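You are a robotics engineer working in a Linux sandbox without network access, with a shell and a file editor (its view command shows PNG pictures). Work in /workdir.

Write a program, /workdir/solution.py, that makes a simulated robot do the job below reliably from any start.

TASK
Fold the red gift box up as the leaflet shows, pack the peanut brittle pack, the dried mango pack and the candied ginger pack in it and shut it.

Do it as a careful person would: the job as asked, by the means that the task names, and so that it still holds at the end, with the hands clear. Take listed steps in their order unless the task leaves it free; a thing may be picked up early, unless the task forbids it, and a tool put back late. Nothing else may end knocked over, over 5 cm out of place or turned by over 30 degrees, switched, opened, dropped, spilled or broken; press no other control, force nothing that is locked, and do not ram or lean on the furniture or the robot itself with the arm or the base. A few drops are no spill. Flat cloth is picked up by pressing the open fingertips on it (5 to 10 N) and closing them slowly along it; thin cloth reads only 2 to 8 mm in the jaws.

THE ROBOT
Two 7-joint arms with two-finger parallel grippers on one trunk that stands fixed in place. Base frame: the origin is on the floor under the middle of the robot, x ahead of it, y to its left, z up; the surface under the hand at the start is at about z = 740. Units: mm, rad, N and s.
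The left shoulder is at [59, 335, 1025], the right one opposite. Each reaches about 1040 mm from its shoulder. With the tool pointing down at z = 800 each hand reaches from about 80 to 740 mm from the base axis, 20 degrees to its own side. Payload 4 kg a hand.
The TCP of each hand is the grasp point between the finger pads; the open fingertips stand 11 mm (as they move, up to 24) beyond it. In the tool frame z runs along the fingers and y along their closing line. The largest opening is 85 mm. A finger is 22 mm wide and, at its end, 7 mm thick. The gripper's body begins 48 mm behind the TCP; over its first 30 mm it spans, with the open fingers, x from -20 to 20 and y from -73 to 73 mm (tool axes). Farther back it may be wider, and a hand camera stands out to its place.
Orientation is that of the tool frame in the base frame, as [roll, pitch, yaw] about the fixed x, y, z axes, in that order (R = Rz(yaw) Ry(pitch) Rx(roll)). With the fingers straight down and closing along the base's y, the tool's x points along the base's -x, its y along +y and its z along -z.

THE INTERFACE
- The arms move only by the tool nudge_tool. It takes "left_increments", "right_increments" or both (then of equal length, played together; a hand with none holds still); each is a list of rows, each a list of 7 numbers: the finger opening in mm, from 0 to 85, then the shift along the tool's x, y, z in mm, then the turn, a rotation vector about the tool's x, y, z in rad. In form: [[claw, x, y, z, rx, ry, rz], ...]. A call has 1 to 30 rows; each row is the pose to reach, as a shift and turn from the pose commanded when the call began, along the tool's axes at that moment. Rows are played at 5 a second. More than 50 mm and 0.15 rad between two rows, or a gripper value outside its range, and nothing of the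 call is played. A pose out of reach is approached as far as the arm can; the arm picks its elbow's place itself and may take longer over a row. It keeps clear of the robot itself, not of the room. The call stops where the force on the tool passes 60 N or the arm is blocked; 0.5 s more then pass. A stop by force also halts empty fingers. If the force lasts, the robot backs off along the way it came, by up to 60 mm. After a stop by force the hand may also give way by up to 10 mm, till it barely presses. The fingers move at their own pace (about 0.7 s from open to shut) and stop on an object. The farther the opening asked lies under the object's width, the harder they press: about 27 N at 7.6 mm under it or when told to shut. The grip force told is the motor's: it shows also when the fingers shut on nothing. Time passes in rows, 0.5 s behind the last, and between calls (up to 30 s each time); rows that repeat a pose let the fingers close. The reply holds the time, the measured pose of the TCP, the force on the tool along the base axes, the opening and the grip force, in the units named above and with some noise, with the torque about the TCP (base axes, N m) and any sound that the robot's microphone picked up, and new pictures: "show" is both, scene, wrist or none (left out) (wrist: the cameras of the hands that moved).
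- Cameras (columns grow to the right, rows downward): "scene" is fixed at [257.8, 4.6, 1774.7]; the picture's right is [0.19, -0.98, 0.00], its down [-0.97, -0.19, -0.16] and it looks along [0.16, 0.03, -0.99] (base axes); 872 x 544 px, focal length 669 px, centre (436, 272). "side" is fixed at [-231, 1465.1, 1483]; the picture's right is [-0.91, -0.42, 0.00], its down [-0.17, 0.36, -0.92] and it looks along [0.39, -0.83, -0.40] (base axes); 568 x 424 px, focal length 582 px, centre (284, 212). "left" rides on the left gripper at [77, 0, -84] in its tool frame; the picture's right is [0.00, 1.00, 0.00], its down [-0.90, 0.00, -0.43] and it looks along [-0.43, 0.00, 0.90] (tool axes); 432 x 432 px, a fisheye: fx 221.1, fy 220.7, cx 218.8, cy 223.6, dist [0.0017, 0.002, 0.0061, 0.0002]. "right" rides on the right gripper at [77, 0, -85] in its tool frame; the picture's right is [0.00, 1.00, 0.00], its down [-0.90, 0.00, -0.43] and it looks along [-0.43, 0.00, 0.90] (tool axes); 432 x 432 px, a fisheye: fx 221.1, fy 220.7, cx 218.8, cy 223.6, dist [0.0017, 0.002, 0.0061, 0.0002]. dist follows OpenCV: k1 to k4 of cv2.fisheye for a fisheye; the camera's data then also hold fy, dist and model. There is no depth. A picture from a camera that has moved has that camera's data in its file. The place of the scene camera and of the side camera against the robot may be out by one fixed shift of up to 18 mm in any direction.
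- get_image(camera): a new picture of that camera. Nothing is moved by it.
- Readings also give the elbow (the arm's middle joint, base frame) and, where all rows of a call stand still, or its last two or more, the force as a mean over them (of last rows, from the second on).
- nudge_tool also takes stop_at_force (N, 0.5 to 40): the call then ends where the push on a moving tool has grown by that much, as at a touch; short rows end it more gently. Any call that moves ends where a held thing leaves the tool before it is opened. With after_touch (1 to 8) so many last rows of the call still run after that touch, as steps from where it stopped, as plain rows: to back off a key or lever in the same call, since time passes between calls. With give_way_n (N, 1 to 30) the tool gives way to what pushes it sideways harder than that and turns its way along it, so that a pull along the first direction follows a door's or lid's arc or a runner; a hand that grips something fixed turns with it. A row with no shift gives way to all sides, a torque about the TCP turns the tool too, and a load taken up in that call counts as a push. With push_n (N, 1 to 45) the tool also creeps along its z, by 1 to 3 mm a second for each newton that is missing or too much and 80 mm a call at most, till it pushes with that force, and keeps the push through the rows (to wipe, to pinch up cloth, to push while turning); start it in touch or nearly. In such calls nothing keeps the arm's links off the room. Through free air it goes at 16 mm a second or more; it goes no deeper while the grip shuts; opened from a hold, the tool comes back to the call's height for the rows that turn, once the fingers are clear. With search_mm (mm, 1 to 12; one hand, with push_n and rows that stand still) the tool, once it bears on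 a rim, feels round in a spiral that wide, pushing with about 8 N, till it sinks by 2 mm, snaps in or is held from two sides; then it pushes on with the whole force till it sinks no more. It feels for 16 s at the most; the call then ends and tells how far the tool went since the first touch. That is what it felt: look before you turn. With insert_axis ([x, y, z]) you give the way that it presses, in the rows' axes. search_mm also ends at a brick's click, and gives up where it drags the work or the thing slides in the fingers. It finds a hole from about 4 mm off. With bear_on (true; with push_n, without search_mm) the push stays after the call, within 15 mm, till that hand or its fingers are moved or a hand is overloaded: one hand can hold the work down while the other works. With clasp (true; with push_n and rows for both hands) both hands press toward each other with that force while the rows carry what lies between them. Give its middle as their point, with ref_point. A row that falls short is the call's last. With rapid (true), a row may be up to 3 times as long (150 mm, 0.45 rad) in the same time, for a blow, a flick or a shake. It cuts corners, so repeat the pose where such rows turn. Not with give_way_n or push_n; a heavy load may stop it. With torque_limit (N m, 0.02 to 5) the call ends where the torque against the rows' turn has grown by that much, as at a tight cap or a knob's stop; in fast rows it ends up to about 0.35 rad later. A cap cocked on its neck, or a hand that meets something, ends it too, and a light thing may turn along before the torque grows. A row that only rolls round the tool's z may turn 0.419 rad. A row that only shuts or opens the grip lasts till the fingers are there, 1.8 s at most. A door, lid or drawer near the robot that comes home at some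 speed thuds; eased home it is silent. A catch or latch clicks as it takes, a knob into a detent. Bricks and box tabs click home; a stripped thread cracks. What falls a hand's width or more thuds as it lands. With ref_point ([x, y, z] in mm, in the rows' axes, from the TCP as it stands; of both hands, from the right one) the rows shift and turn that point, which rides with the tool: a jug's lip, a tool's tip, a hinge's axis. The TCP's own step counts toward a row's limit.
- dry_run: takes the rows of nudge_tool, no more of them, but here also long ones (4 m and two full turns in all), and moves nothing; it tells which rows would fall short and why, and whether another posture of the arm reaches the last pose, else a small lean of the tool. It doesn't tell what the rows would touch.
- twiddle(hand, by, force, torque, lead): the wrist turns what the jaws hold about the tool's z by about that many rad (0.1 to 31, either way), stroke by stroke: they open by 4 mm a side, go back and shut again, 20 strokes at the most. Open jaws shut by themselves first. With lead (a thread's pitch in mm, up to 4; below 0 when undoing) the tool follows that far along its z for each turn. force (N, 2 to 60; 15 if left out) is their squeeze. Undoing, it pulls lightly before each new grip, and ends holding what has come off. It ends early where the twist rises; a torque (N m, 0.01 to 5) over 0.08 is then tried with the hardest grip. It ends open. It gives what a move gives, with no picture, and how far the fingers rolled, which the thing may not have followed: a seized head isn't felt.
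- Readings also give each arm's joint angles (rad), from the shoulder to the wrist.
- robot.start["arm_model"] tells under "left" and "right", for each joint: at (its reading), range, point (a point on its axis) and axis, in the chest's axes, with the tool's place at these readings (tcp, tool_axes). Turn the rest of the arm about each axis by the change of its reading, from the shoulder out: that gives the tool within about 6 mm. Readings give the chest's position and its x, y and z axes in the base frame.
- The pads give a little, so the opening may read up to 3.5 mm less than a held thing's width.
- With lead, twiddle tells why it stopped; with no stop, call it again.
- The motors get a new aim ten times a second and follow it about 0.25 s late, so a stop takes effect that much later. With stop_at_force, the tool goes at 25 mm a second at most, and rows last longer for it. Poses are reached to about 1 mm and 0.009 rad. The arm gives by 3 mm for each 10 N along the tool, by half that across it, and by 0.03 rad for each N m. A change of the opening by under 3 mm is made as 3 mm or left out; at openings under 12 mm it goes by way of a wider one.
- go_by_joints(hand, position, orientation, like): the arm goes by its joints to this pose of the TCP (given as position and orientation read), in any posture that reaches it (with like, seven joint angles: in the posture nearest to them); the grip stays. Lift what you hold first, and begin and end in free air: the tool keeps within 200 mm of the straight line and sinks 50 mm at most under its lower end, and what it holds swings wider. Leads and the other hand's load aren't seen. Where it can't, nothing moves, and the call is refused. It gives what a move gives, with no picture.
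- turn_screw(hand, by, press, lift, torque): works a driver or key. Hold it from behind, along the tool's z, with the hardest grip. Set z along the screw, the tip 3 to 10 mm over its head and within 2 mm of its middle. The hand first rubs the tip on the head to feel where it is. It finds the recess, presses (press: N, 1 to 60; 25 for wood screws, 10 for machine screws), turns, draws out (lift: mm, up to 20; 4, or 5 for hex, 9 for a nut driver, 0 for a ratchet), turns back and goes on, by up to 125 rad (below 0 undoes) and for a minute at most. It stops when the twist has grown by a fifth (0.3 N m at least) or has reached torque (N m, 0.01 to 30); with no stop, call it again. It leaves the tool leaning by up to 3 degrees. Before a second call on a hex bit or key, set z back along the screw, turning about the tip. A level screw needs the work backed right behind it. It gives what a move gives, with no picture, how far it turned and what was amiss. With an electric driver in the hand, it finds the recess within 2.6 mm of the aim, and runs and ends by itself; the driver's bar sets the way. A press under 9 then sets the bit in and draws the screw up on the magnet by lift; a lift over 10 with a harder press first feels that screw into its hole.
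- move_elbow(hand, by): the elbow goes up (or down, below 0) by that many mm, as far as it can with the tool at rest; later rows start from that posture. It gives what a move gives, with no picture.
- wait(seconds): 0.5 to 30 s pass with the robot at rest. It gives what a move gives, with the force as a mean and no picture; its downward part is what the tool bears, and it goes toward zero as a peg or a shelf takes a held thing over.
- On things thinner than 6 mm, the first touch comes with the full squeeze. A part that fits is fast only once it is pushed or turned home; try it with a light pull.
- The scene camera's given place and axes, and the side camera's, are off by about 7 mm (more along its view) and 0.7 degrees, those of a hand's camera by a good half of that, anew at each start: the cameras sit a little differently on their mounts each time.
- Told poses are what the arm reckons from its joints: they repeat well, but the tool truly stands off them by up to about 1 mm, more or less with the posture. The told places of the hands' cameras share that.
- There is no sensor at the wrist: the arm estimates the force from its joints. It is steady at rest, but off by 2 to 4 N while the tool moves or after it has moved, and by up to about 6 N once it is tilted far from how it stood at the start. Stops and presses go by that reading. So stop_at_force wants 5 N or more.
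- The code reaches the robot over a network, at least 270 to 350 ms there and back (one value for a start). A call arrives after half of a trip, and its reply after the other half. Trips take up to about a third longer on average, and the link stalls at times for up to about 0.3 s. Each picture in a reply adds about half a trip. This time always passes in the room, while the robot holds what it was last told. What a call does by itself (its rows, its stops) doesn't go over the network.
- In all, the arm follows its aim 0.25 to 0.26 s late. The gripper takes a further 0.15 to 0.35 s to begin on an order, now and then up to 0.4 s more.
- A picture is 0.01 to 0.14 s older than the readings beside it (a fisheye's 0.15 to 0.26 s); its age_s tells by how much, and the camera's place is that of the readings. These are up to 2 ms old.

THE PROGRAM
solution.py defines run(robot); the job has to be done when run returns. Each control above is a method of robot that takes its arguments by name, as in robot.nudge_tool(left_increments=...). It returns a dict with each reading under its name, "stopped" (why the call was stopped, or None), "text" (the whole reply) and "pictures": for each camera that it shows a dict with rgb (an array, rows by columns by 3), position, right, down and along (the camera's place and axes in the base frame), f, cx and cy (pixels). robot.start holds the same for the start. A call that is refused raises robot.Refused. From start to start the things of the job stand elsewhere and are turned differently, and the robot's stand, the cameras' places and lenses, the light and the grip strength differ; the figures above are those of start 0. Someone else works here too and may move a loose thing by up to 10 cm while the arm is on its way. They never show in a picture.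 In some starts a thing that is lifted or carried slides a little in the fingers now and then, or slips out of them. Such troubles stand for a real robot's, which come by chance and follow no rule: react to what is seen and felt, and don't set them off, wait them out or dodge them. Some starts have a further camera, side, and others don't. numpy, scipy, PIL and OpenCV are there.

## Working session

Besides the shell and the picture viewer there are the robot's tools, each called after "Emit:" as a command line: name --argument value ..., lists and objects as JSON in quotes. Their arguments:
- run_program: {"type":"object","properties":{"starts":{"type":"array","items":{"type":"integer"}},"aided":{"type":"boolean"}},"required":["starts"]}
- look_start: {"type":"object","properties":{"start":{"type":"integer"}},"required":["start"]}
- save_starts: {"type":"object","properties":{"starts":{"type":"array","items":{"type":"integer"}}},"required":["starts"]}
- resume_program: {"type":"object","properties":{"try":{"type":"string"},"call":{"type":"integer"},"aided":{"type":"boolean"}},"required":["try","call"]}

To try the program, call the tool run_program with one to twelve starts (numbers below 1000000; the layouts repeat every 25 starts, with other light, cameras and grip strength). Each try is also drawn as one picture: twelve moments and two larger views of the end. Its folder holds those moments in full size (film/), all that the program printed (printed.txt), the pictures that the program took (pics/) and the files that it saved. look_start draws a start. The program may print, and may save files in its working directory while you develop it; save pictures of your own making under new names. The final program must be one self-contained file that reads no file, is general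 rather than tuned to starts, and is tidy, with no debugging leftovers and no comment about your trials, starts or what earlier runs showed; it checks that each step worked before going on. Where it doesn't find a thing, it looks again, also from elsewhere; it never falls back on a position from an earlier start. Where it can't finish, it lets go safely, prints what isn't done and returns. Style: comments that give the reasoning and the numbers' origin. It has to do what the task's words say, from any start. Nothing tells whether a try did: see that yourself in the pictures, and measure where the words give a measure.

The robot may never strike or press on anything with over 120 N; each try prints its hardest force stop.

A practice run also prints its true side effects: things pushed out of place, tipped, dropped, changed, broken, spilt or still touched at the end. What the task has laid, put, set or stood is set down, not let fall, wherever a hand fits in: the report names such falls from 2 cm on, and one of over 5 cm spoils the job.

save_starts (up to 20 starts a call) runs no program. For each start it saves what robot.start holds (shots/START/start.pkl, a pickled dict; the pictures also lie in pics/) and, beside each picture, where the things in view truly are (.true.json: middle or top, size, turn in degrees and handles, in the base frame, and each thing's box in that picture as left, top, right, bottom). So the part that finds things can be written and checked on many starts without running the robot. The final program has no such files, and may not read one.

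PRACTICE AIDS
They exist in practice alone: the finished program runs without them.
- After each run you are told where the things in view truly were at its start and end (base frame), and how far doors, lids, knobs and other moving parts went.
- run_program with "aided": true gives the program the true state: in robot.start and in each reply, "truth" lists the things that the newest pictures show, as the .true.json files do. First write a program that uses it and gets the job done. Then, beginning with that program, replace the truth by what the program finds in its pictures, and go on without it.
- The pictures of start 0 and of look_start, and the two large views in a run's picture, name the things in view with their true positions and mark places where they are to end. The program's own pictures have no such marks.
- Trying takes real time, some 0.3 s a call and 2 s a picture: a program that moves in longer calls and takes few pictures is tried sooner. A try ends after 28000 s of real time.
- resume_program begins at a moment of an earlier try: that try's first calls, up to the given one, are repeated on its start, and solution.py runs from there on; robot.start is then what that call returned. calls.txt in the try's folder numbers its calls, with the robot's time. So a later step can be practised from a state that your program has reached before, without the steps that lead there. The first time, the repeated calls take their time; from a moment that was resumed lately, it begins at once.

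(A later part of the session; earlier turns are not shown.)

Emit:
run_program --starts '[5,9,13,16,1,3,6,7]' --aided true

```text
start 5: the program ran to its end; ended at 890 s after 470 calls; force stops 3, the hardest at 72 N; side effects: none; picture: runs/040_start5/film.png
truly, at the start (base frame, mm): red gift box middle [461.0, 304.0, 741.0], turned 179.0 degrees; peanut brittle pack middle [481.0, -107.0, 758.0], turned -159.0 degrees; red gift box inside top [461.0, 303.0, 743.0], turned 179.0 degrees; dried mango pack middle [508.0, -180.0, 758.0], turned -159.0 degrees; candied ginger pack middle [536.0, -253.0, 758.0], turned -159.0 degrees; red gift box back wall middle [459.0, 206.0, 741.0], turned to -0.0 degrees (shut 90.0, open 0.0); red gift box left back ear middle [575.0, 205.0, 741.0], turned to 0.0 degrees (shut 90.0, open 0.0); red gift box lid middle [458.0, 113.0, 741.0], turned to -0.0 degrees (shut 90.0, open 0.0); red gift box left side middle [576.0, 303.0, 741.0], turned to 0.0 degrees (shut 90.0, open 0.0); red gift box left lid wing middle [563.0, 109.0, 741.0], turned to 0.0 degrees (shut 90.0, open 0.0); gift box leaflet middle [749.0, 218.0, 873.0], turned -79.0 degrees; red gift box right back ear middle [344.0, 208.0, 741.0], turned to 0.0 degrees (shut 90.0, open 0.0); sweets board middle [508.0, -180.0, 744.0], turned -159.0 degrees; red gift box right side middle [345.0, 306.0, 741.0], turned to 0.0 degrees (shut 90.0, open 0.0); red gift box right lid wing middle [352.0, 112.0, 741.0], turned to 0.0 degrees (shut 90.0, open 0.0); red gift box front wall middle [462.0, 403.0, 741.0], turned to -0.0 degrees (shut 90.0, open 0.0)
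truly, at the end (base frame, mm): red gift box middle [458.0, 327.0, 741.0], turned -164.0 degrees; peanut brittle pack middle [508.0, 348.0, 753.0], turned -77.0 degrees; red gift box inside top [458.0, 325.0, 743.0], turned -164.0 degrees; dried mango pack middle [467.0, 318.0, 753.0], turned -76.0 degrees; candied ginger pack middle [400.0, 313.0, 753.0], turned -71.0 degrees; red gift box right front ear middle [378.0, 378.0, 766.0], turned to 89.6 degrees (shut 90.0, open 0.0); red gift box wall top middle [438.0, 395.0, 790.0], turned to 81.2 degrees (shut 90.0, open 0.0); red gift box front wall middle [437.0, 398.0, 766.0], turned to 89.5 degrees (shut 90.0, open 0.0); red gift box inner wall middle [439.0, 391.0, 767.0], turned to 97.8 degrees (shut 90.0, open 0.0); red gift box lid flap middle [440.0, 387.0, 763.0], turned to 84.7 degrees (shut 90.0, open 0.0); red gift box right back ear middle [415.0, 241.0, 766.0], turned to 89.4 degrees (shut 90.0, open 0.0); red gift box back wall middle [478.0, 255.0, 766.0], turned to 87.6 degrees (shut 90.0, open 0.0); red gift box left front ear middle [498.0, 412.0, 766.0], turned to 89.6 degrees (shut 90.0, open 0.0); red gift box right side middle [369.0, 302.0, 766.0], turned to 89.7 degrees (shut 90.0, open 0.0); red gift box right lid wing middle [376.0, 298.0, 768.0], turned to 93.6 degrees (shut 90.0, open 0.0); red gift box left back ear middle [539.0, 276.0, 766.0], turned to 89.4 degrees (shut 90.0, open 0.0)
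truly, parts that move: red gift box back wall turns from 90 (shut) to 0 (open) degrees: -0 at the start, -0.9 to 89.9 on the way, 87.6 at the end; red gift box left back ear turns from 90 (shut) to 0 (open) degrees: 0 at the start, -74.3 to 148.8 on the way, 89.4 at the end; red gift box lid turns from 90 (shut) to 0 (open) degrees: -0 at the start, -0 to 95.1 on the way, 95.1 at the end; red gift box left side turns from 90 (shut) to 0 (open) degrees: 0 at the start, 0 to 159.5 on the way, 88.8 at the end; red gift box left lid wing turns from 90 (shut) to 0 (open) degrees: 0 at the start, 0 to 163.4 on the way, 88.9 at the end; red gift box right back ear turns from 90 (shut) to 0 (open) degrees: 0 at the start, -71.3 to 148.3 on the way, 89.4 at the end; red gift box right side turns from 90 (shut) to 0 (open) degrees: 0 at the start, 0 to 158.6 on the way, 89.7 at the end; red gift box right lid wing turns from 90 (shut) to 0 (open) degrees: 0 at the start, 0 to 164.9 on the way, 93.6 at the end

start 9: the program ran to its end; ended at 885 s after 467 calls; force stops 5, the hardest at 75 N; side effects: none; picture: runs/040_start9/film.png
truly, at the start (base frame, mm): red gift box middle [393.0, 239.0, 741.0], turned 163.0 degrees; peanut brittle pack middle [439.0, -139.0, 758.0], turned -176.0 degrees; red gift box inside top [392.0, 238.0, 743.0], turned 163.0 degrees; dried mango pack middle [444.0, -217.0, 758.0], turned -176.0 degrees; candied ginger pack middle [449.0, -294.0, 758.0], turned -176.0 degrees; red gift box left back ear middle [474.0, 112.0, 741.0], turned to 0.0 degrees (shut 90.0, open 0.0); red gift box back wall middle [363.0, 145.0, 741.0], turned to -0.0 degrees (shut 90.0, open 0.0); sweets board middle [444.0, -217.0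, 744.0], turned -176.0 degrees; red gift box left side middle [503.0, 205.0, 741.0], turned to 0.0 degrees (shut 90.0, open 0.0); gift box leaflet middle [660.0, 81.0, 873.0], turned -99.0 degrees; red gift box left lid wing middle [436.0, 23.0, 741.0], turned to 0.0 degrees (shut 90.0, open 0.0); red gift box lid middle [336.0, 57.0, 741.0], turned to -0.0 degrees (shut 90.0, open 0.0); red gift box front wall middle [422.0, 333.0, 741.0], turned to -0.0 degrees (shut 90.0, open 0.0); red gift box left front ear middle [532.0, 301.0, 741.0], turned to -0.0 degrees (shut 90.0, open 0.0); red gift box right back ear middle [253.0, 180.0, 741.0], turned to 0.0 degrees (shut 90.0, open 0.0); red gift box right side middle [282.0, 273.0, 741.0], turned to 0.0 degrees (shut 90.0, open 0.0)
truly, at the end (base frame, mm): red gift box middle [405.0, 307.0, 741.0], turned 175.0 degrees; peanut brittle pack middle [455.0, 297.0, 753.0], turned -94.0 degrees; red gift box inside top [405.0, 305.0, 743.0], turned 175.0 degrees; dried mango pack middle [412.0, 299.0, 753.0], turned -94.0 degrees; candied ginger pack middle [347.0, 306.0, 753.0], turned -95.0 degrees; red gift box lid flap middle [391.0, 129.0, 896.0], turned to 70.9 degrees (shut 90.0, open 0.0); red gift box right lid wing middle [308.0, 175.0, 835.0], turned to 93.1 degrees (shut 90.0, open 0.0); red gift box lid middle [393.0, 154.0, 823.0], turned to 28.7 degrees (shut 90.0, open 0.0); red gift box left lid wing middle [480.0, 161.0, 835.0], turned to 92.9 degrees (shut 90.0, open 0.0); red gift box wall top middle [411.0, 378.0, 790.0], turned to 83.7 degrees (shut 90.0, open 0.0); red gift box right front ear middle [349.0, 383.0, 766.0], turned to 89.6 degrees (shut 90.0, open 0.0); red gift box front wall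 middle [411.0, 381.0, 766.0], turned to 89.4 degrees (shut 90.0, open 0.0); red gift box inner wall middle [411.0, 374.0, 767.0], turned to 95.4 degrees (shut 90.0, open 0.0); red gift box right back ear middle [335.0, 239.0, 766.0], turned to 83.2 degrees (shut 90.0, open 0.0); red gift box right side middle [314.0, 315.0, 766.0], turned to 88.9 degrees (shut 90.0, open 0.0); red gift box left front ear middle [474.0, 373.0, 766.0], turned to 89.6 degrees (shut 90.0, open 0.0)
truly, parts that move: red gift box left back ear turns from 90 (shut) to 0 (open) degrees: 0 at the start, -76.4 to 146.4 on the way, 82.5 at the end; red gift box back wall turns from 90 (shut) to 0 (open) degrees: -0 at the start, -0.9 to 69.2 on the way, 68.4 at the end; red gift box left side turns from 90 (shut) to 0 (open) degrees: 0 at the start, 0 to 160.2 on the way, 88.9 at the end; red gift box left lid wing turns from 90 (shut) to 0 (open) degrees: 0 at the start, 0 to 165 on the way, 92.9 at the end; red gift box lid turns from 90 (shut) to 0 (open) degrees: -0 at the start, -0 to 59.6 on the way, 28.7 at the end; red gift box front wall turns from 90 (shut) to 0 (open) degrees: -0 at the start, -0.1 to 90.6 on the way, 89.4 at the end; red gift box left front ear turns from 90 (shut) to 0 (open) degrees: -0 at the start, -76.5 to 147.3 on the way, 89.6 at the end; red gift box right back ear turns from 90 (shut) to 0 (open) degrees: 0 at the start, -74.9 to 149.4 on the way, 83.2 at the end

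start 13: the program ran to its end; ended at 763 s after 398 calls; force stops 0; side effects: none; picture: runs/040_start13/film.png
truly, at the start (base frame, mm): red gift box middle [432.0, 92.0, 741.0], turned 8.0 degrees; peanut brittle pack middle [531.0, -330.0, 758.0], turned -162.0 degrees; red gift box inside top [431.0, 94.0, 743.0], turned 8.0 degrees; dried mango pack middle [555.0, -404.0, 758.0], turned -162.0 degrees; candied ginger pack middle [578.0, -479.0, 758.0], turned -162.0 degrees; gift box leaflet middle [759.0, -13.0, 873.0], turned -109.0 degrees; red gift box right front ear middle [560.0, 9.0, 741.0], turned to -0.0 degrees (shut 90.0, open 0.0); sweets board middle [555.0, -404.0, 744.0], turned -162.0 degrees; red gift box right side middle [546.0, 108.0, 741.0], turned to 0.0 degrees (shut 90.0, open 0.0); red gift box front wall middle [446.0, -5.0, 741.0], turned to -0.0 degrees (shut 90.0, open 0.0); red gift box wall top middle [449.0, -32.0, 741.0], turned to -0.0 degrees (shut 90.0, open 0.0); red gift box inner wall middle [453.0, -59.0, 741.0], turned to 0.0 degrees (shut 90.0, open 0.0); red gift box right back ear middle [532.0, 205.0, 741.0], turned to 0.0 degrees (shut 90.0, open 0.0); red gift box back wall middle [418.0, 189.0, 741.0], turned to -0.0 degrees (shut 90.0, open 0.0); red gift box left front ear middle [331.0, -23.0, 741.0], turned to -0.0 degrees (shut 90.0, open 0.0); red gift box left side middle [317.0, 76.0, 741.0], turned to 0.0 degrees (shut 90.0, open 0.0)
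truly, at the end (base frame, mm): red gift box middle [478.0, 81.0, 741.0], turned -8.0 degrees; peanut brittle pack middle [527.0, 81.0, 753.0], turned -97.0 degrees; red gift box inside top [478.0, 83.0, 743.0], turned -8.0 degrees; dried mango pack middle [484.0, 84.0, 753.0], turned -97.0 degrees; candied ginger pack middle [423.0, 94.0, 753.0], turned -97.0 degrees; red gift box left front ear middle [407.0, 19.0, 766.0], turned to 89.6 degrees (shut 90.0, open 0.0); red gift box wall top middle [469.0, 11.0, 790.0], turned to 88.2 degrees (shut 90.0, open 0.0); red gift box front wall middle [468.0, 8.0, 766.0], turned to 89.4 degrees (shut 90.0, open 0.0); red gift box inner wall middle [469.0, 15.0, 766.0], turned to 91.0 degrees (shut 90.0, open 0.0); red gift box lid flap middle [470.0, 19.0, 770.0], turned to 87.2 degrees (shut 90.0, open 0.0); red gift box left back ear middle [423.0, 160.0, 766.0], turned to 89.4 degrees (shut 90.0, open 0.0); red gift box back wall middle [488.0, 156.0, 766.0], turned to 87.4 degrees (shut 90.0, open 0.0); red gift box right front ear middle [531.0, 3.0, 766.0], turned to 89.6 degrees (shut 90.0, open 0.0); red gift box left side middle [387.0, 93.0, 766.0], turned to 89.5 degrees (shut 90.0, open 0.0); red gift box left lid wing middle [394.0, 97.0, 772.0], turned to 95.4 degrees (shut 90.0, open 0.0); red gift box right back ear middle [552.0, 143.0, 766.0], turned to 89.4 degrees (shut 90.0, open 0.0)
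truly, parts that move: red gift box right front ear turns from 90 (shut) to 0 (open) degrees: -0 at the start, -74.6 to 147.5 on the way, 89.6 at the end; red gift box right side turns from 90 (shut) to 0 (open) degrees: 0 at the start, 0 to 159.6 on the way, 89.5 at the end; red gift box front wall turns from 90 (shut) to 0 (open) degrees: -0 at the start, -0.1 to 90.6 on the way, 89.4 at the end; red gift box wall top turns from 90 (shut) to 0 (open) degrees: -0 at the start, -0.9 to 91.6 on the way, 88.2 at the end; red gift box inner wall turns from 90 (shut) to 0 (open) degrees: 0 at the start, 0 to 124.4 on the way, 91 at the end; red gift box right back ear turns from 90 (shut) to 0 (open) degrees: 0 at the start, -74.6 to 146.4 on the way, 89.4 at the end; red gift box back wall turns from 90 (shut) to 0 (open) degrees: -0 at the start, -0.8 to 90.5 on the way, 87.4 at the end; red gift box left front ear turns from 90 (shut) to 0 (open) degrees: -0 at the start, -75.1 to 146.9 on the way, 89.6 at the end

start 16: the program ran to its end; ended at 836 s after 419 calls; force stops 0; side effects: none; picture: runs/040_start16/film.png
truly, at the start (base frame, mm): red gift box middle [502.0, 254.0, 741.0], turned -7.0 degrees; peanut brittle pack middle [403.0, -176.0, 758.0], turned -109.0 degrees; red gift box inside top [503.0, 256.0, 743.0], turned -7.0 degrees; dried mango pack middle [477.0, -202.0, 758.0], turned -109.0 degrees; candied ginger pack middle [550.0, -228.0, 758.0], turned -109.0 degrees; red gift box right side middle [617.0, 240.0, 741.0], turned to 0.0 degrees (shut 90.0, open 0.0); sweets board middle [477.0, -202.0, 744.0], turned -109.0 degrees; red gift box back wall middle [515.0, 352.0, 741.0], turned to -0.0 degrees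 (shut 90.0, open 0.0); red gift box right back ear middle [629.0, 337.0, 741.0], turned to 0.0 degrees (shut 90.0, open 0.0); red gift box front wall middle [490.0, 157.0, 741.0], turned to -0.0 degrees (shut 90.0, open 0.0); red gift box right front ear middle [604.0, 141.0, 741.0], turned to -0.0 degrees (shut 90.0, open 0.0); red gift box wall top middle [487.0, 130.0, 741.0], turned to -0.0 degrees (shut 90.0, open 0.0); red gift box lid middle [526.0, 444.0, 741.0], turned to -0.0 degrees (shut 90.0, open 0.0); red gift box right lid wing middle [631.0, 434.0, 741.0], turned to 0.0 degrees (shut 90.0, open 0.0); red gift box left side middle [388.0, 269.0, 741.0], turned to 0.0 degrees (shut 90.0, open 0.0); red gift box left back ear middle [400.0, 366.0, 741.0], turned to 0.0 degrees (shut 90.0, open 0.0)
truly, at the end (base frame, mm): red gift box middle [520.0, 132.0, 741.0], turned 2.0 degrees; peanut brittle pack middle [571.0, 138.0, 753.0], turned -88.0 degrees; red gift box inside top [520.0, 133.0, 743.0], turned 2.0 degrees; dried mango pack middle [529.0, 137.0, 753.0], turned -89.0 degrees; candied ginger pack middle [464.0, 136.0, 753.0], turned -88.0 degrees; red gift box left front ear middle [460.0, 59.0, 766.0], turned to 89.6 degrees (shut 90.0, open 0.0); red gift box wall top middle [522.0, 61.0, 790.0], turned to 90.5 degrees (shut 90.0, open 0.0); red gift box front wall middle [522.0, 57.0, 766.0], turned to 89.4 degrees (shut 90.0, open 0.0); red gift box inner wall middle [522.0, 65.0, 766.0], turned to 88.6 degrees (shut 90.0, open 0.0); red gift box lid flap middle [522.0, 69.0, 770.0], turned to 87.0 degrees (shut 90.0, open 0.0); red gift box left back ear middle [453.0, 201.0, 766.0], turned to 89.4 degrees (shut 90.0, open 0.0);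 red gift box back wall middle [518.0, 207.0, 766.0], turned to 87.4 degrees (shut 90.0, open 0.0); sweets board middle [477.0, -202.0, 744.0], turned -109.0 degrees; red gift box right front ear middle [585.0, 63.0, 766.0], turned to 89.6 degrees (shut 90.0, open 0.0); red gift box left side middle [429.0, 129.0, 766.0], turned to 89.6 degrees (shut 90.0, open 0.0); red gift box left lid wing middle [434.0, 133.0, 771.0], turned to 94.2 degrees (shut 90.0, open 0.0)
truly, parts that move: red gift box right side turns from 90 (shut) to 0 (open) degrees: 0 at the start, 0 to 159.3 on the way, 89.2 at the end; red gift box back wall turns from 90 (shut) to 0 (open) degrees: -0 at the start, -0.9 to 90.5 on the way, 87.4 at the end; red gift box right back ear turns from 90 (shut) to 0 (open) degrees: 0 at the start, -73.4 to 147.2 on the way, 90 at the end; red gift box front wall turns from 90 (shut) to 0 (open) degrees: -0 at the start, -0.1 to 90.6 on the way, 89.4 at the end; red gift box right front ear turns from 90 (shut) to 0 (open) degrees: -0 at the start, -73.4 to 147.6 on the way, 89.6 at the end; red gift box wall top turns from 90 (shut) to 0 (open) degrees: -0 at the start, -0 to 94.7 on the way, 90.5 at the end; red gift box lid turns from 90 (shut) to 0 (open) degrees: -0 at the start, -2 to 92.6 on the way, 92.6 at the end; red gift box right lid wing turns from 90 (shut) to 0 (open) degrees: 0 at the start, 0 to 163.2 on the way, 90 at the end

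start 1: the program ran to its end; ended at 835 s after 430 calls; force stops 0; side effects: none; picture: runs/040_start1/film.png
truly, at the start (base frame, mm): red gift box middle [509.0, 187.0, 741.0], turned -159.0 degrees; peanut brittle pack middle [654.0, -261.0, 758.0], turned 74.0 degrees; red gift box inside top [509.0, 185.0, 743.0], turned -159.0 degrees; dried mango pack middle [579.0, -239.0, 758.0], turned 74.0 degrees; candied ginger pack middle [504.0, -218.0, 758.0], turned 74.0 degrees; red gift box back wall middle [544.0, 95.0, 741.0], turned to -0.0 degrees (shut 90.0, open 0.0); red gift box right back ear middle [437.0, 54.0, 741.0], turned to 0.0 degrees (shut 90.0, open 0.0); red gift box right side middle [401.0, 145.0, 741.0], turned to 0.0 degrees (shut 90.0, open 0.0); red gift box left back ear middle [652.0, 137.0, 741.0], turned to 0.0 degrees (shut 90.0, open 0.0); red gift box left side middle [617.0, 229.0, 741.0], turned to 0.0 degrees (shut 90.0, open 0.0); red gift box lid middle [578.0, 8.0, 741.0], turned to -0.0 degrees (shut 90.0, open 0.0); red gift box front wall middle [473.0, 278.0, 741.0], turned to -0.0 degrees (shut 90.0, open 0.0); red gift box right lid wing middle [481.0, -32.0, 741.0], turned to 0.0 degrees (shut 90.0, open 0.0); red gift box left lid wing middle [677.0, 44.0, 741.0], turned to 0.0 degrees (shut 90.0, open 0.0); red gift box wall top middle [463.0, 304.0, 741.0], turned to -0.0 degrees (shut 90.0, open 0.0); red gift box right front ear middle [365.0, 238.0, 741.0], turned to -0.0 degrees (shut 90.0, open 0.0)
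truly, at the end (base frame, mm): red gift box middle [523.0, 199.0, 741.0], turned -175.0 degrees; peanut brittle pack middle [574.0, 198.0, 753.0], turned 95.0 degrees; red gift box inside top [523.0, 197.0, 743.0], turned -175.0 degrees; dried mango pack middle [532.0, 195.0, 753.0], turned 95.0 degrees; candied ginger pack middle [467.0, 190.0, 753.0], turned 95.0 degrees; red gift box right front ear middle [454.0, 264.0, 766.0], turned to 89.6 degrees (shut 90.0, open 0.0); red gift box wall top middle [517.0, 270.0, 790.0], turned to 82.4 degrees (shut 90.0, open 0.0); red gift box front wall middle [516.0, 273.0, 766.0], turned to 89.5 degrees (shut 90.0, open 0.0); red gift box inner wall middle [517.0, 266.0, 767.0], turned to 96.7 degrees (shut 90.0, open 0.0); red gift box lid flap middle [517.0, 262.0, 770.0], turned to 87.0 degrees (shut 90.0, open 0.0); red gift box right back ear middle [465.0, 123.0, 766.0], turned to 89.4 degrees (shut 90.0, open 0.0); red gift box back wall middle [530.0, 124.0, 766.0], turned to 87.4 degrees (shut 90.0, open 0.0); red gift box left front ear middle [579.0, 275.0, 766.0], turned to 89.6 degrees (shut 90.0, open 0.0); red gift box right side middle [432.0, 191.0, 766.0], turned to 89.5 degrees (shut 90.0, open 0.0); red gift box right lid wing middle [438.0, 188.0, 771.0], turned to 95.5 degrees (shut 90.0, open 0.0); red gift box left back ear middle [594.0, 134.0, 766.0], turned to 89.4 degrees (shut 90.0, open 0.0)
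truly, parts that move: red gift box back wall turns from 90 (shut) to 0 (open) degrees: -0 at the start, -0.8 to 90.6 on the way, 87.4 at the end; red gift box right back ear turns from 90 (shut) to 0 (open) degrees: 0 at the start, -76.4 to 148.4 on the way, 89.4 at the end; red gift box right side turns from 90 (shut) to 0 (open) degrees: 0 at the start, 0 to 160.2 on the way, 89.5 at the end; red gift box left back ear turns from 90 (shut) to 0 (open) degrees: 0 at the start, -74.1 to 147.8 on the way, 89.4 at the end; red gift box left side turns from 90 (shut) to 0 (open) degrees: 0 at the start, 0 to 159.5 on the way, 88.7 at the end; red gift box lid turns from 90 (shut) to 0 (open) degrees: -0 at the start, -1.9 to 92.6 on the way, 92.6 at the end; red gift box front wall turns from 90 (shut) to 0 (open) degrees: -0 at the start, -0.1 to 90.6 on the way, 89.5 at the end; red gift box right lid wing turns from 90 (shut) to 0 (open) degrees: 0 at the start, 0 to 164.8 on the way, 95.5 at the end

start 3: the program ran to its end; ended at 831 s after 432 calls; force stops 0; side effects: none; picture: runs/040_start3/film.png
truly, at the start (base frame, mm): red gift box middle [492.0, 104.0, 741.0], turned 179.0 degrees; peanut brittle pack middle [470.0, -300.0, 758.0], turned -119.0 degrees; red gift box inside top [492.0, 102.0, 743.0], turned 179.0 degrees; dried mango pack middle [539.0, -338.0, 758.0], turned -119.0 degrees; candied ginger pack middle [607.0, -376.0, 758.0], turned -119.0 degrees; sweets board middle [539.0, -338.0, 744.0], turned -119.0 degrees; red gift box lid flap middle [486.0, -175.0, 741.0], turned to 0.0 degrees (shut 90.0, open 0.0); red gift box left lid wing middle [593.0, -92.0, 741.0], turned to 0.0 degrees (shut 90.0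, open 0.0); red gift box lid middle [488.0, -87.0, 741.0], turned to -0.0 degrees (shut 90.0, open 0.0); red gift box right side middle [377.0, 107.0, 741.0], turned to 0.0 degrees (shut 90.0, open 0.0); red gift box back wall middle [490.0, 6.0, 741.0], turned to -0.0 degrees (shut 90.0, open 0.0); red gift box front wall middle [495.0, 202.0, 741.0], turned to -0.0 degrees (shut 90.0, open 0.0); red gift box right back ear middle [375.0, 9.0, 741.0], turned to 0.0 degrees (shut 90.0, open 0.0); red gift box right front ear middle [379.0, 207.0, 741.0], turned to -0.0 degrees (shut 90.0, open 0.0); red gift box wall top middle [495.0, 230.0, 741.0], turned to -0.0 degrees (shut 90.0, open 0.0); red gift box right lid wing middle [383.0, -88.0, 741.0], turned to 0.0 degrees (shut 90.0, open 0.0)
truly, at the end (base frame, mm): red gift box middle [519.0, 110.0, 741.0], turned 179.0 degrees; peanut brittle pack middle [570.0, 99.0, 753.0], turned -91.0 degrees; red gift box inside top [519.0, 108.0, 743.0], turned 179.0 degrees; dried mango pack middle [528.0, 105.0, 753.0], turned -91.0 degrees; candied ginger pack middle [462.0, 105.0, 753.0], turned -91.0 degrees; red gift box right front ear middle [458.0, 182.0, 766.0], turned to 89.6 degrees (shut 90.0, open 0.0); red gift box wall top middle [520.0, 181.0, 790.0], turned to 86.5 degrees (shut 90.0, open 0.0); red gift box front wall middle [520.0, 184.0, 766.0], turned to 89.4 degrees (shut 90.0, open 0.0); red gift box inner wall middle [520.0, 177.0, 766.0], turned to 92.6 degrees (shut 90.0, open 0.0); red gift box lid flap middle [520.0, 173.0, 770.0], turned to 87.2 degrees (shut 90.0, open 0.0); red gift box right back ear middle [453.0, 40.0, 766.0], turned to 89.4 degrees (shut 90.0, open 0.0); red gift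 box back wall middle [517.0, 35.0, 766.0], turned to 87.4 degrees (shut 90.0, open 0.0); red gift box left front ear middle [583.0, 180.0, 766.0], turned to 89.6 degrees (shut 90.0, open 0.0); red gift box right side middle [427.0, 112.0, 766.0], turned to 89.5 degrees (shut 90.0, open 0.0); red gift box left back ear middle [582.0, 38.0, 766.0], turned to 89.4 degrees (shut 90.0, open 0.0); red gift box right lid wing middle [433.0, 108.0, 772.0], turned to 95.6 degrees (shut 90.0, open 0.0)
truly, parts that move: red gift box lid flap turns from 90 (shut) to 0 (open) degrees: 0 at the start, -4.6 to 130.2 on the way, 87.2 at the end; red gift box left lid wing turns from 90 (shut) to 0 (open) degrees: 0 at the start, 0 to 164.8 on the way, 95.2 at the end; red gift box lid turns from 90 (shut) to 0 (open) degrees: -0 at the start, -2.2 to 92.4 on the way, 92.4 at the end; red gift box right side turns from 90 (shut) to 0 (open) degrees: 0 at the start, 0 to 160.1 on the way, 89.5 at the end; red gift box back wall turns from 90 (shut) to 0 (open) degrees: -0 at the start, -0.9 to 90.5 on the way, 87.4 at the end; red gift box front wall turns from 90 (shut) to 0 (open) degrees: -0 at the start, -0.1 to 90.6 on the way, 89.4 at the end; red gift box right back ear turns from 90 (shut) to 0 (open) degrees: 0 at the start, -76.2 to 147.6 on the way, 89.4 at the end; red gift box right front ear turns from 90 (shut) to 0 (open) degrees: -0 at the start, -76.3 to 146.2 on the way, 89.6 at the end

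start 6: the program ran to its end; ended at 746 s after 392 calls; force stops 0; side effects: none; picture: runs/040_start6/film.png
truly, at the start (base frame, mm): red gift box middle [449.0, 204.0, 741.0], turned -167.0 degrees; peanut brittle pack middle [340.0, -207.0, 758.0], turned -103.0 degrees; red gift box inside top [450.0, 202.0, 743.0], turned -167.0 degrees; dried mango pack middle [416.0, -224.0, 758.0], turned -103.0 degrees; candied ginger pack middle [492.0, -242.0, 758.0], turned -103.0 degrees; sweets board middle [416.0, -224.0, 744.0], turned -103.0 degrees; red gift box lid flap middle [512.0, -69.0, 741.0], turned to 0.0 degrees (shut 90.0, open 0.0); red gift box back wall middle [471.0, 108.0, 741.0], turned to -0.0 degrees (shut 90.0, open 0.0); red gift box right back ear middle [359.0, 83.0, 741.0], turned to 0.0 degrees (shut 90.0, open 0.0); red gift box right side middle [336.0, 178.0, 741.0], turned to 0.0 degrees (shut 90.0, open 0.0); red gift box right lid wing middle [390.0, -9.0, 741.0], turned to 0.0 degrees (shut 90.0, open 0.0); red gift box lid middle [492.0, 17.0, 741.0], turned to -0.0 degrees (shut 90.0, open 0.0); red gift box left back ear middle [584.0, 134.0, 741.0], turned to 0.0 degrees (shut 90.0, open 0.0); yellow t-shirt middle [741.0, -367.0, 772.0], its own corners (two of the hem, then the upper outer ends) [[639.0, -394.0, 742.0], [728.0, -408.0, 741.0], [814.0, -439.0, 743.0], [703.0, -273.0, 741.0]], the middle of its top edge [837.0, -333.0, 749.0], 23% lying open; red gift box left side middle [562.0, 230.0, 741.0], turned to 0.0 degrees (shut 90.0, open 0.0); red gift box front wall middle [427.0, 300.0, 741.0], turned to -0.0 degrees (shut 90.0, open 0.0)
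truly, at the end (base frame, mm): red gift box middle [447.0, 203.0, 741.0], turned -165.0 degrees; peanut brittle pack middle [500.0, 206.0, 753.0], turned -75.0 degrees; red gift box inside top [448.0, 201.0, 743.0], turned -165.0 degrees; dried mango pack middle [457.0, 199.0, 753.0], turned -75.0 degrees; candied ginger pack middle [398.0, 182.0, 753.0], turned -75.0 degrees; red gift box right front ear middle [369.0, 256.0, 766.0], turned to 89.6 degrees (shut 90.0, open 0.0); red gift box wall top middle [429.0, 272.0, 790.0], turned to 88.3 degrees (shut 90.0, open 0.0); red gift box front wall middle [429.0, 275.0, 766.0], turned to 89.4 degrees (shut 90.0, open 0.0); red gift box inner wall middle [430.0, 268.0, 766.0], turned to 90.8 degrees (shut 90.0, open 0.0); red gift box lid flap middle [432.0, 264.0, 767.0], turned to 85.9 degrees (shut 90.0, open 0.0); red gift box right back ear middle [403.0, 118.0, 766.0], turned to 89.4 degrees (shut 90.0, open 0.0); red gift box back wall middle [467.0, 130.0, 766.0], turned to 87.5 degrees (shut 90.0, open 0.0); red gift box left front ear middle [490.0, 287.0, 766.0], turned to 89.6 degrees (shut 90.0, open 0.0); red gift box left back ear middle [528.0, 151.0, 766.0], turned to 89.4 degrees (shut 90.0, open 0.0); red gift box right side middle [359.0, 180.0, 766.0], turned to 89.6 degrees (shut 90.0, open 0.0); red gift box right lid wing middle [366.0, 177.0, 770.0], turned to 95.3 degrees (shut 90.0, open 0.0)
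truly, parts that move: red gift box lid flap turns from 90 (shut) to 0 (open) degrees: 0 at the start, -3.7 to 130.1 on the way, 85.9 at the end; red gift box back wall turns from 90 (shut) to 0 (open) degrees: -0 at the start, -0.8 to 90.5 on the way, 87.5 at the end; red gift box right back ear turns from 90 (shut) to 0 (open) degrees: 0 at the start, -76.6 to 148.4 on the way, 89.4 at the end; red gift box right side turns from 90 (shut) to 0 (open) degrees: 0 at the start, 0 to 160.2 on the way, 89.6 at the end; red gift box right lid wing turns from 90 (shut) to 0 (open) degrees: 0 at the start, 0 to 165.2 on the way, 95.3 at the end; red gift box lid turns from 90 (shut) to 0 (open) degrees: -0 at the start, -2 to 93.8 on the way, 93.8 at the end; red gift box left back ear turns from 90 (shut) to 0 (open) degrees: 0 at the start, -75.7 to 148.2 on the way, 89.4 at the end; red gift box left side turns from 90 (shut) to 0 (open) degrees: 0 at the start, 0 to 160 on the way, 89 at the end

start 7: the program ran to its end; ended at 799 s after 413 calls; force stops 0; side effects: none; picture: runs/040_start7/film.png
truly, at the start (base frame, mm): red gift box middle [465.0, 237.0, 741.0], turned 164.0 degrees; peanut brittle pack middle [539.0, -191.0, 758.0], turned 75.0 degrees; red gift box inside top [464.0, 235.0, 743.0], turned 164.0 degrees; dried mango pack middle [464.0, -170.0, 758.0], turned 75.0 degrees; candied ginger pack middle [389.0, -149.0, 758.0], turned 75.0 degrees; red gift box left side middle [576.0, 204.0, 741.0], turned to 0.0 degrees (shut 90.0, open 0.0); red gift box back wall middle [437.0, 143.0, 741.0], turned to -0.0 degrees (shut 90.0, open 0.0); red gift box front wall middle [493.0, 331.0, 741.0], turned to -0.0 degrees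 (shut 90.0, open 0.0); red gift box left back ear middle [548.0, 110.0, 741.0], turned to 0.0 degrees (shut 90.0, open 0.0); red gift box left front ear middle [604.0, 300.0, 741.0], turned to -0.0 degrees (shut 90.0, open 0.0); red gift box wall top middle [500.0, 357.0, 741.0], turned to -0.0 degrees (shut 90.0, open 0.0); red gift box right side middle [354.0, 270.0, 741.0], turned to 0.0 degrees (shut 90.0, open 0.0); red gift box inner wall middle [508.0, 383.0, 741.0], turned to -0.0 degrees (shut 90.0, open 0.0); red gift box right back ear middle [326.0, 176.0, 741.0], turned to 0.0 degrees (shut 90.0, open 0.0); red gift box right front ear middle [382.0, 365.0, 741.0], turned to -0.0 degrees (shut 90.0, open 0.0); red gift box lid middle [411.0, 53.0, 741.0], turned to -0.0 degrees (shut 90.0, open 0.0)
truly, at the end (base frame, mm): red gift box middle [482.0, 252.0, 741.0], turned 174.0 degrees; peanut brittle pack middle [533.0, 241.0, 753.0], turned 82.0 degrees; red gift box inside top [482.0, 250.0, 743.0], turned 174.0 degrees; dried mango pack middle [490.0, 243.0, 753.0], turned 82.0 degrees; candied ginger pack middle [427.0, 253.0, 753.0], turned 85.0 degrees; red gift box right front ear middle [428.0, 329.0, 766.0], turned to 89.6 degrees (shut 90.0, open 0.0); red gift box wall top middle [490.0, 322.0, 790.0], turned to 82.0 degrees (shut 90.0, open 0.0); red gift box front wall middle [490.0, 326.0, 766.0], turned to 89.5 degrees (shut 90.0, open 0.0); red gift box inner wall middle [490.0, 319.0, 767.0], turned to 97.1 degrees (shut 90.0, open 0.0); red gift box lid flap middle [489.0, 314.0, 776.0], turned to 89.0 degrees (shut 90.0, open 0.0); red gift box right back ear middle [410.0, 188.0, 766.0], turned to 89.4 degrees (shut 90.0, open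 0.0); red gift box back wall middle [474.0, 177.0, 766.0], turned to 87.2 degrees (shut 90.0, open 0.0); red gift box left front ear middle [552.0, 315.0, 766.0], turned to 89.6 degrees (shut 90.0, open 0.0); red gift box right lid wing middle [398.0, 258.0, 775.0], turned to 97.3 degrees (shut 90.0, open 0.0); red gift box right side middle [391.0, 262.0, 766.0], turned to 89.5 degrees (shut 90.0, open 0.0); red gift box left back ear middle [539.0, 174.0, 766.0], turned to 89.4 degrees (shut 90.0, open 0.0)
truly, parts that move: red gift box left side turns from 90 (shut) to 0 (open) degrees: 0 at the start, 0 to 159.9 on the way, 89.5 at the end; red gift box back wall turns from 90 (shut) to 0 (open) degrees: -0 at the start, -0.9 to 90.5 on the way, 87.2 at the end; red gift box front wall turns from 90 (shut) to 0 (open) degrees: -0 at the start, -0.1 to 90.6 on the way, 89.5 at the end; red gift box left back ear turns from 90 (shut) to 0 (open) degrees: 0 at the start, -75.5 to 148.8 on the way, 89.4 at the end; red gift box left front ear turns from 90 (shut) to 0 (open) degrees: -0 at the start, -75.6 to 148.9 on the way, 89.6 at the end; red gift box wall top turns from 90 (shut) to 0 (open) degrees: -0 at the start, -0 to 82.2 on the way, 82 at the end; red gift box right side turns from 90 (shut) to 0 (open) degrees: 0 at the start, 0 to 159.5 on the way, 89.5 at the end; red gift box inner wall turns from 90 (shut) to 0 (open) degrees: -0 at the start, -0 to 123.4 on the way, 97.1 at the end
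```

```bash
cd /workdir; for s in 9 5; do echo "## $s"; grep -v -E '^ c[0-9]+ t[0-9]+ cost0.0[0-4] mv[0-9] .*XXX|heard|roll_inner|^  \. (bent|at 100|let go|pinched|pulled)' runs/040_start$s/log.txt | cut -c1-170 | tail -n +8| head -75; done
```

```text
## 9
 c138 t274 cost0.01 mv2 e0.9,1.1,-0.1 fw=41/42 wt=6/-0 iw=11/18
  . tight 11.2 c153 e [0.  1.2 0. ] tilt 0 ('F', [-3, 2, 2], [1, 0, 2]) Ffe=90 wt=55 iw=123 fw=91 Nfe=90 Ns=88
  . pressed 9.1 c161 e [-1.1  0.5 -0.7] tilt 0 ('F', [-1, -3, 27], [3, 8, 25]) wt=62 iw=118
  . eased 15.1 c164 e [-1.1  0.5 -0.7] tilt 0 ('F', [0, -3, 26], [3, 7, 23]) wt=70 iw=105
  . pressed 9.1 c174 e [-0.4  0.6 -0.5] tilt 0 ('F', [0, -4, 27], [2, 7, 24]) wt=65 iw=115
  . eased 15.1 c177 e [-0.1  0.7 -0.7] tilt 0 ('F', [1, -4, 25], [2, 7, 22]) wt=85 iw=94 Fs=89
 c183 t346 cost0.00 mv5 e0.9,0.2,0.1 fw=90/89 wt=83/85 iw=97/94 Ffe=90/90 Nfe=90/90
 c213 t397 cost0.01 mv2 e1.0,-0.0,-0.0 Fwg=99/96
 c223 t410 cost0.04 mv2 e2.9,1.0,-0.6 
 c243 t446 cost0.01 mv3 e0.9,-0.2,-0.2 Nwg=97/96
 c265 t491 cost0.00 mv3 e1.3,-0.6,-0.2 fl=73/74
packing: the pack is not in the fingers
placed [-57.    8.1  51.5]
  TEXT c370 raise_back_wall right hand out of reach, (row 13: the arm would meet the other arm; short by 10.0 mm and 0.0 rad)
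  . lifted c372 e [ 0.6 -1.4  0.1] tilt 1 ('F', [1, 0, -9], [0, 0, 0]) fl=11 bw=67 Nbe=88 Fbe=88
  TEXT c374 raise_back_wall right hand out of reach, (row 1: the arm would meet the other arm; short by 20.0 mm and 0.0 rad)
 c379 t722 cost0.01 mv4 e1.0,-0.2 bw=5/7 L=17/14 fl=41/44
  . refolded c386 e [ 0.9 -1.  -0. ] tilt 0 ('F', [-2, 0, 0], [0, -1, -1]) fl=125 L=17 bw=1 Fbe=81 Nbe=83
 c392 t752 cost0.01 mv3 e1.0,0.4 fl=69/70
  . bw 48 c399 e [ 1.5 -0.9 -0.2] tilt 0 ('F', [-2, 1, 1], [0, 0, -1]) ('F', [2, -2, 0], [1, 0, 1]) fl=70 L=32
  . bw 76 c402 e [ 1.2 -0.3 -0.4] tilt 0 ('F', [-2, 2, 0], [0, 0, -1]) ('F', [2, -2, 1], [0, 0, 1]) L=49 bw=53
  STOP c403 shut_lid 8 (right hand): the force on the tool passed its limit at 70
shutting the lid: stopped in row 8 (right hand): the force on the tool passed its limit at 70 N (the readings are from after the stop)
 c407 t778 cost0.02 mv16 e0.7,0.2 bw=20 L=24/24
  . bw 48 c414 e [ 0.8 -1.8  0.1] tilt 0 ('F', [-3, 2, -1], [0, 0, 0]) ('F', [1, -1, 0], [-1, -1, -1]) L=30
  . bw 76 c417 e [ 0.7 -1.8  0.1] tilt 0 ('F', [-3, 2, -1], [0, 0, 0]) ('F', [2, -2, 0], [0, -1, -1]) L=50
  STOP c418 shut_lid 8 (right hand): the force on the tool passed its limit at 75
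shutting the lid: stopped in row 8 (right hand): the force on the tool passed its limit at 75 N (the readings are from after the stop)
 c422 t805 cost0.02 mv17 e1.3,0.3 
  . bw 48 c429 e [ 0.4 -3.7  0.3] tilt 0 ('F', [-3, 1, 0], [0, -2, 1]) ('F', [1, -2, 0], [0, 0, 0]) L=32
  . bw 76 c432 e [ 0.5 -3.7  0.3] tilt 0 ('F', [-3, 1, 0], [0, -2, 1]) ('F', [3, -1, 1], [0, 0, 0]) L=51
  STOP c433 shut_lid 8 (right hand): the force on the tool passed its limit at 71
shutting the lid: stopped in row 8 (right hand): the force on the tool passed its limit at 71 N (the readings are from after the stop)
 c437 t832 cost0.02 mv16 e0.5,-0.6 bw=28
  . bw 48 c444 e [ 0.3 -2.3 -0. ] tilt 0 ('F', [-2, 3, 1], [-1, -1, 1]) ('F', [1, -1, 1], [0, -1, 1]) L=30
  . bw 76 c447 e [ 0.5 -2.5 -0.1] tilt 0 ('F', [-2, 3, 1], [-1, -1, 1]) ('F', [3, -2, 1], [0, -1, 0]) L=49
  STOP c448 shut_lid 8 (right hand): the force on the tool passed its limit at 65
shutting the lid: stopped in row 8 (right hand): the force on the tool passed its limit at 65 N (the readings are from after the stop)
 c452 t858 cost0.02 mv17 e1.0,-0.5 L=24/28 fl=75/71
 c455 t864 cost0.07 mv5 e0.3,3.4,0.2 
  . bw 48 c459 e [ 0.1 -0.7  0. ] tilt 0 ('F', [-3, 0, -2], [0, 0, 0]) ('F', [2, -2, 1], [0, -1, 1]) L=28 Nwg=94 Fwg=94
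  . bw 76 c462 e [ 0.2 -0.5  0. ] tilt 0 ('F', [-2, 0, -2], [0, 0, 0]) ('F', [3, -3, 1], [0, -1, 1]) L=48
  STOP c463 shut_lid 8 (right hand): the force on the tool passed its limit at 60
shutting the lid: stopped in row 8 (right hand): the force on the tool passed its limit at 60 N (the readings are from after the stop)
 c467 t884 cost0.03 mv22 e0.4,-0.4 bw=34
FAILED Failed('shutting the lid')
end c467 t884 elbow (592.0, 'raise_front_wall') end 737.0
## 5
 c142 t283 cost0.01 mv3 e0.1,1.7,0.1 fw=41/41 iw=13/18
  . tight 10.9 c158 e [-1.2  1.1  0.1] tilt 0 ('F', [1, 0, 2], [1, 0, 1]) Ffe=90 wt=57 iw=122 fw=91 Nfe=90 Ns=88
  . pressed 9.2 c166 e [-2.2  1.3 -0.6] tilt 0 ('F', [-2, -2, 24], [4, 5, 23]) wt=62 iw=118
  . eased 14.8 c169 e [-1.5  1.8 -0.5] tilt 0 ('F', [-2, -2, 22], [4, 5, 21]) wt=74 iw=96 fw=89
  . pressed 9.2 c179 e [-0.2  1.6 -0.8] tilt 0 ('F', [-2, -1, 24], [4, 6, 24]) wt=63 iw=117
  . eased 15.7 c182 e [-0.2  1.6 -0.8] tilt 0 ('F', [-2, -1, 24], [4, 5, 22]) wt=70 iw=108
  . pressed 9.2 c192 e [-0.2  0.6 -0.8] tilt 0 ('F', [-2, -3, 25], [4, 5, 23]) wt=63 iw=117
  . eased 15.1 c195 e [-0.2  0.8 -0.8] tilt 0 ('F', [-1, -3, 22], [4, 5, 21]) wt=82 iw=97
 c201 t379 cost0.01 mv5 e-0.2,0.6,0.3 fw=90/90 wt=85/82 iw=97/97 Ffe=90/90 Nfe=90/90
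 c230 t427 cost0.00 mv2 e-0.9,0.7,0.1 Fwg=98/95
 c259 t477 cost0.01 mv2 e-0.9,0.8,0.1 Nwg=97/96
 c281 t521 cost0.01 mv3 e-0.8,0.5,0.3 fl=75/74
placed [-56.7   8.6  51.7]
  TEXT c369 raise_back_wall right hand out of reach, (row 14: the arm would meet the other arm; short by 12.0 mm and 0.0 rad)
  . lifted c371 e [-1.   0.1 -0.1] tilt 0 ('F', [-2, 0, -10], [0, 0, 0]) fl=6 bw=73 Fbe=88 Nbe=88
  TEXT c373 raise_back_wall right hand out of reach, (row 1: the arm would meet the other arm; short by 19.0 mm and 0.0 rad)
 c378 t722 cost0.00 mv4 e-1.0,0.6 bw=5/7 L=20/16 fl=38/39
  . refolded c385 e [ 0.4 -1.2 -0.5] tilt 0 ('F', [2, 1, 2], [0, 0, 0]) fl=124 L=19 bw=0 Fbe=82 Nbe=82
 c391 t751 cost0.00 mv3 e-0.7,0.8 fl=68/68
  . bw 48 c398 e [-0.8 -0.7  0.5] tilt 0 ('F', [1, 1, 1], [0, 0, 0]) ('F', [-1, -1, 1], [0, 0, 1]) fl=68 L=31
  . bw 76 c401 e [-0.6 -0.2  0.4] tilt 0 ('F', [1, 1, 0], [0, 0, 0]) ('F', [-1, -2, 2], [0, 1, 2]) L=53 bw=51
  STOP c402 shut_lid 8 (right hand): the force on the tool passed its limit at 72
shutting the lid: stopped in row 8 (right hand): the force on the tool passed its limit at 72 N (the readings are from after the stop)
 c406 t777 cost0.01 mv37 e-0.3,0.2 bw=15 L=26/25
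  . bw 48 c413 e [-1.2 -2.5 -0. ] tilt 0 ('F', [2, 0, 0], [0, -2, 0]) ('F', [-2, 0, 0], [1, -1, 1]) L=30
  . bw 76 c416 e [-1.3 -2.7  0. ] tilt 0 ('F', [2, 0, 0], [0, -2, 0]) ('F', [-1, -2, 2], [1, -1, 0]) L=51
  STOP c417 shut_lid 8 (right hand): the force on the tool passed its limit at 66
shutting the lid: stopped in row 8 (right hand): the force on the tool passed its limit at 66 N (the readings are from after the stop)
 c421 t805 cost0.02 mv35 e-0.4,0.2 fl=230/69
 c424 t811 cost0.16 mv4 e-1.1,2.7,0.6 
  . bw 48 c428 e [-1.  -2.7  0.4] tilt 0 ('F', [0, 0, 0], [0, -2, 0]) ('F', [-1, 0, 1], [1, -1, 0]) L=29
  . bw 76 c431 e [-0.9 -2.4  0.3] tilt 0 ('F', [0, 0, 0], [0, -2, 0]) ('F', [-1, 0, 3], [1, -1, 0]) L=50 bw=53
  STOP c432 shut_lid 8 (right hand): the force on the tool passed its limit at 63
shutting the lid: stopped in row 8 (right hand): the force on the tool passed its limit at 63 N (the readings are from after the stop)
 c436 t832 cost0.02 mv34 e-0.2,0.4 bw=23 fl=88/69
  . bw 48 c443 e [-0.6 -3.   0.3] tilt 0 ('F', [1, 1, 2], [-1, -2, 0]) ('F', [-2, 0, 1], [0, 0, 0]) L=29 Fwg=92
  . bw 76 c446 e [-0.5 -2.6  0.2] tilt 0 ('F', [1, 1, 2], [0, -2, 0]) ('F', [-1, -1, 1], [0, 0, -1]) L=50
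  . lid 66 c449 e [ 9.8 13.5] tilt 0 ('F', [2, 21, 3], [1, 12, 1]) ('F', [-7, -29, 45], [14, -12, 37]) L=59 fw=91 Nwg=93 Fwg=89 bw=68 Nbe=105
  . tucked c452 e [ 3.9 -2.6] tilt 0 ('F', [0, 4, 1], [0, 0, 0]) ('F', [-3, -3, 5], [0, -1, 2]) fl=93 L=70 bw=89 Nbe=90 Fbe=90
  . lowered c455 e [ 3.9 -2.6] tilt 0 ('F', [0, 4, -1], [0, 0, 0]) ('F', [-3, -4, 11], [0, 0, 6]) fl=98 L=80
  . entered c458 e [ 3.9 -2.6] tilt 0 ('F', [1, 0, 0], [-1, -2, 0]) ('F', [-2, 0, 5], [-1, 0, 0]) L=88 fl=92
  . home c461 e [ 4.3 -4.   2.7] tilt 0 ('F', [1, 0, 0], [-1, -2, 0]) ('F', [-3, -1, 11], [-1, 2, 7]) L=94 fl=86 Ns=90
 c467 t884 cost0.01 mv19 e0.3,0.5,0.3 bw=87/88 L=89/95 fl=90/85 Nbe=88/89
 c470 t888 cost0.01 mv1 e0.5,0.5,0.4 Fbe=88/89
DONE
end c470 t888 elbow (637.8, 'raise_front_wall') end 788.0
```

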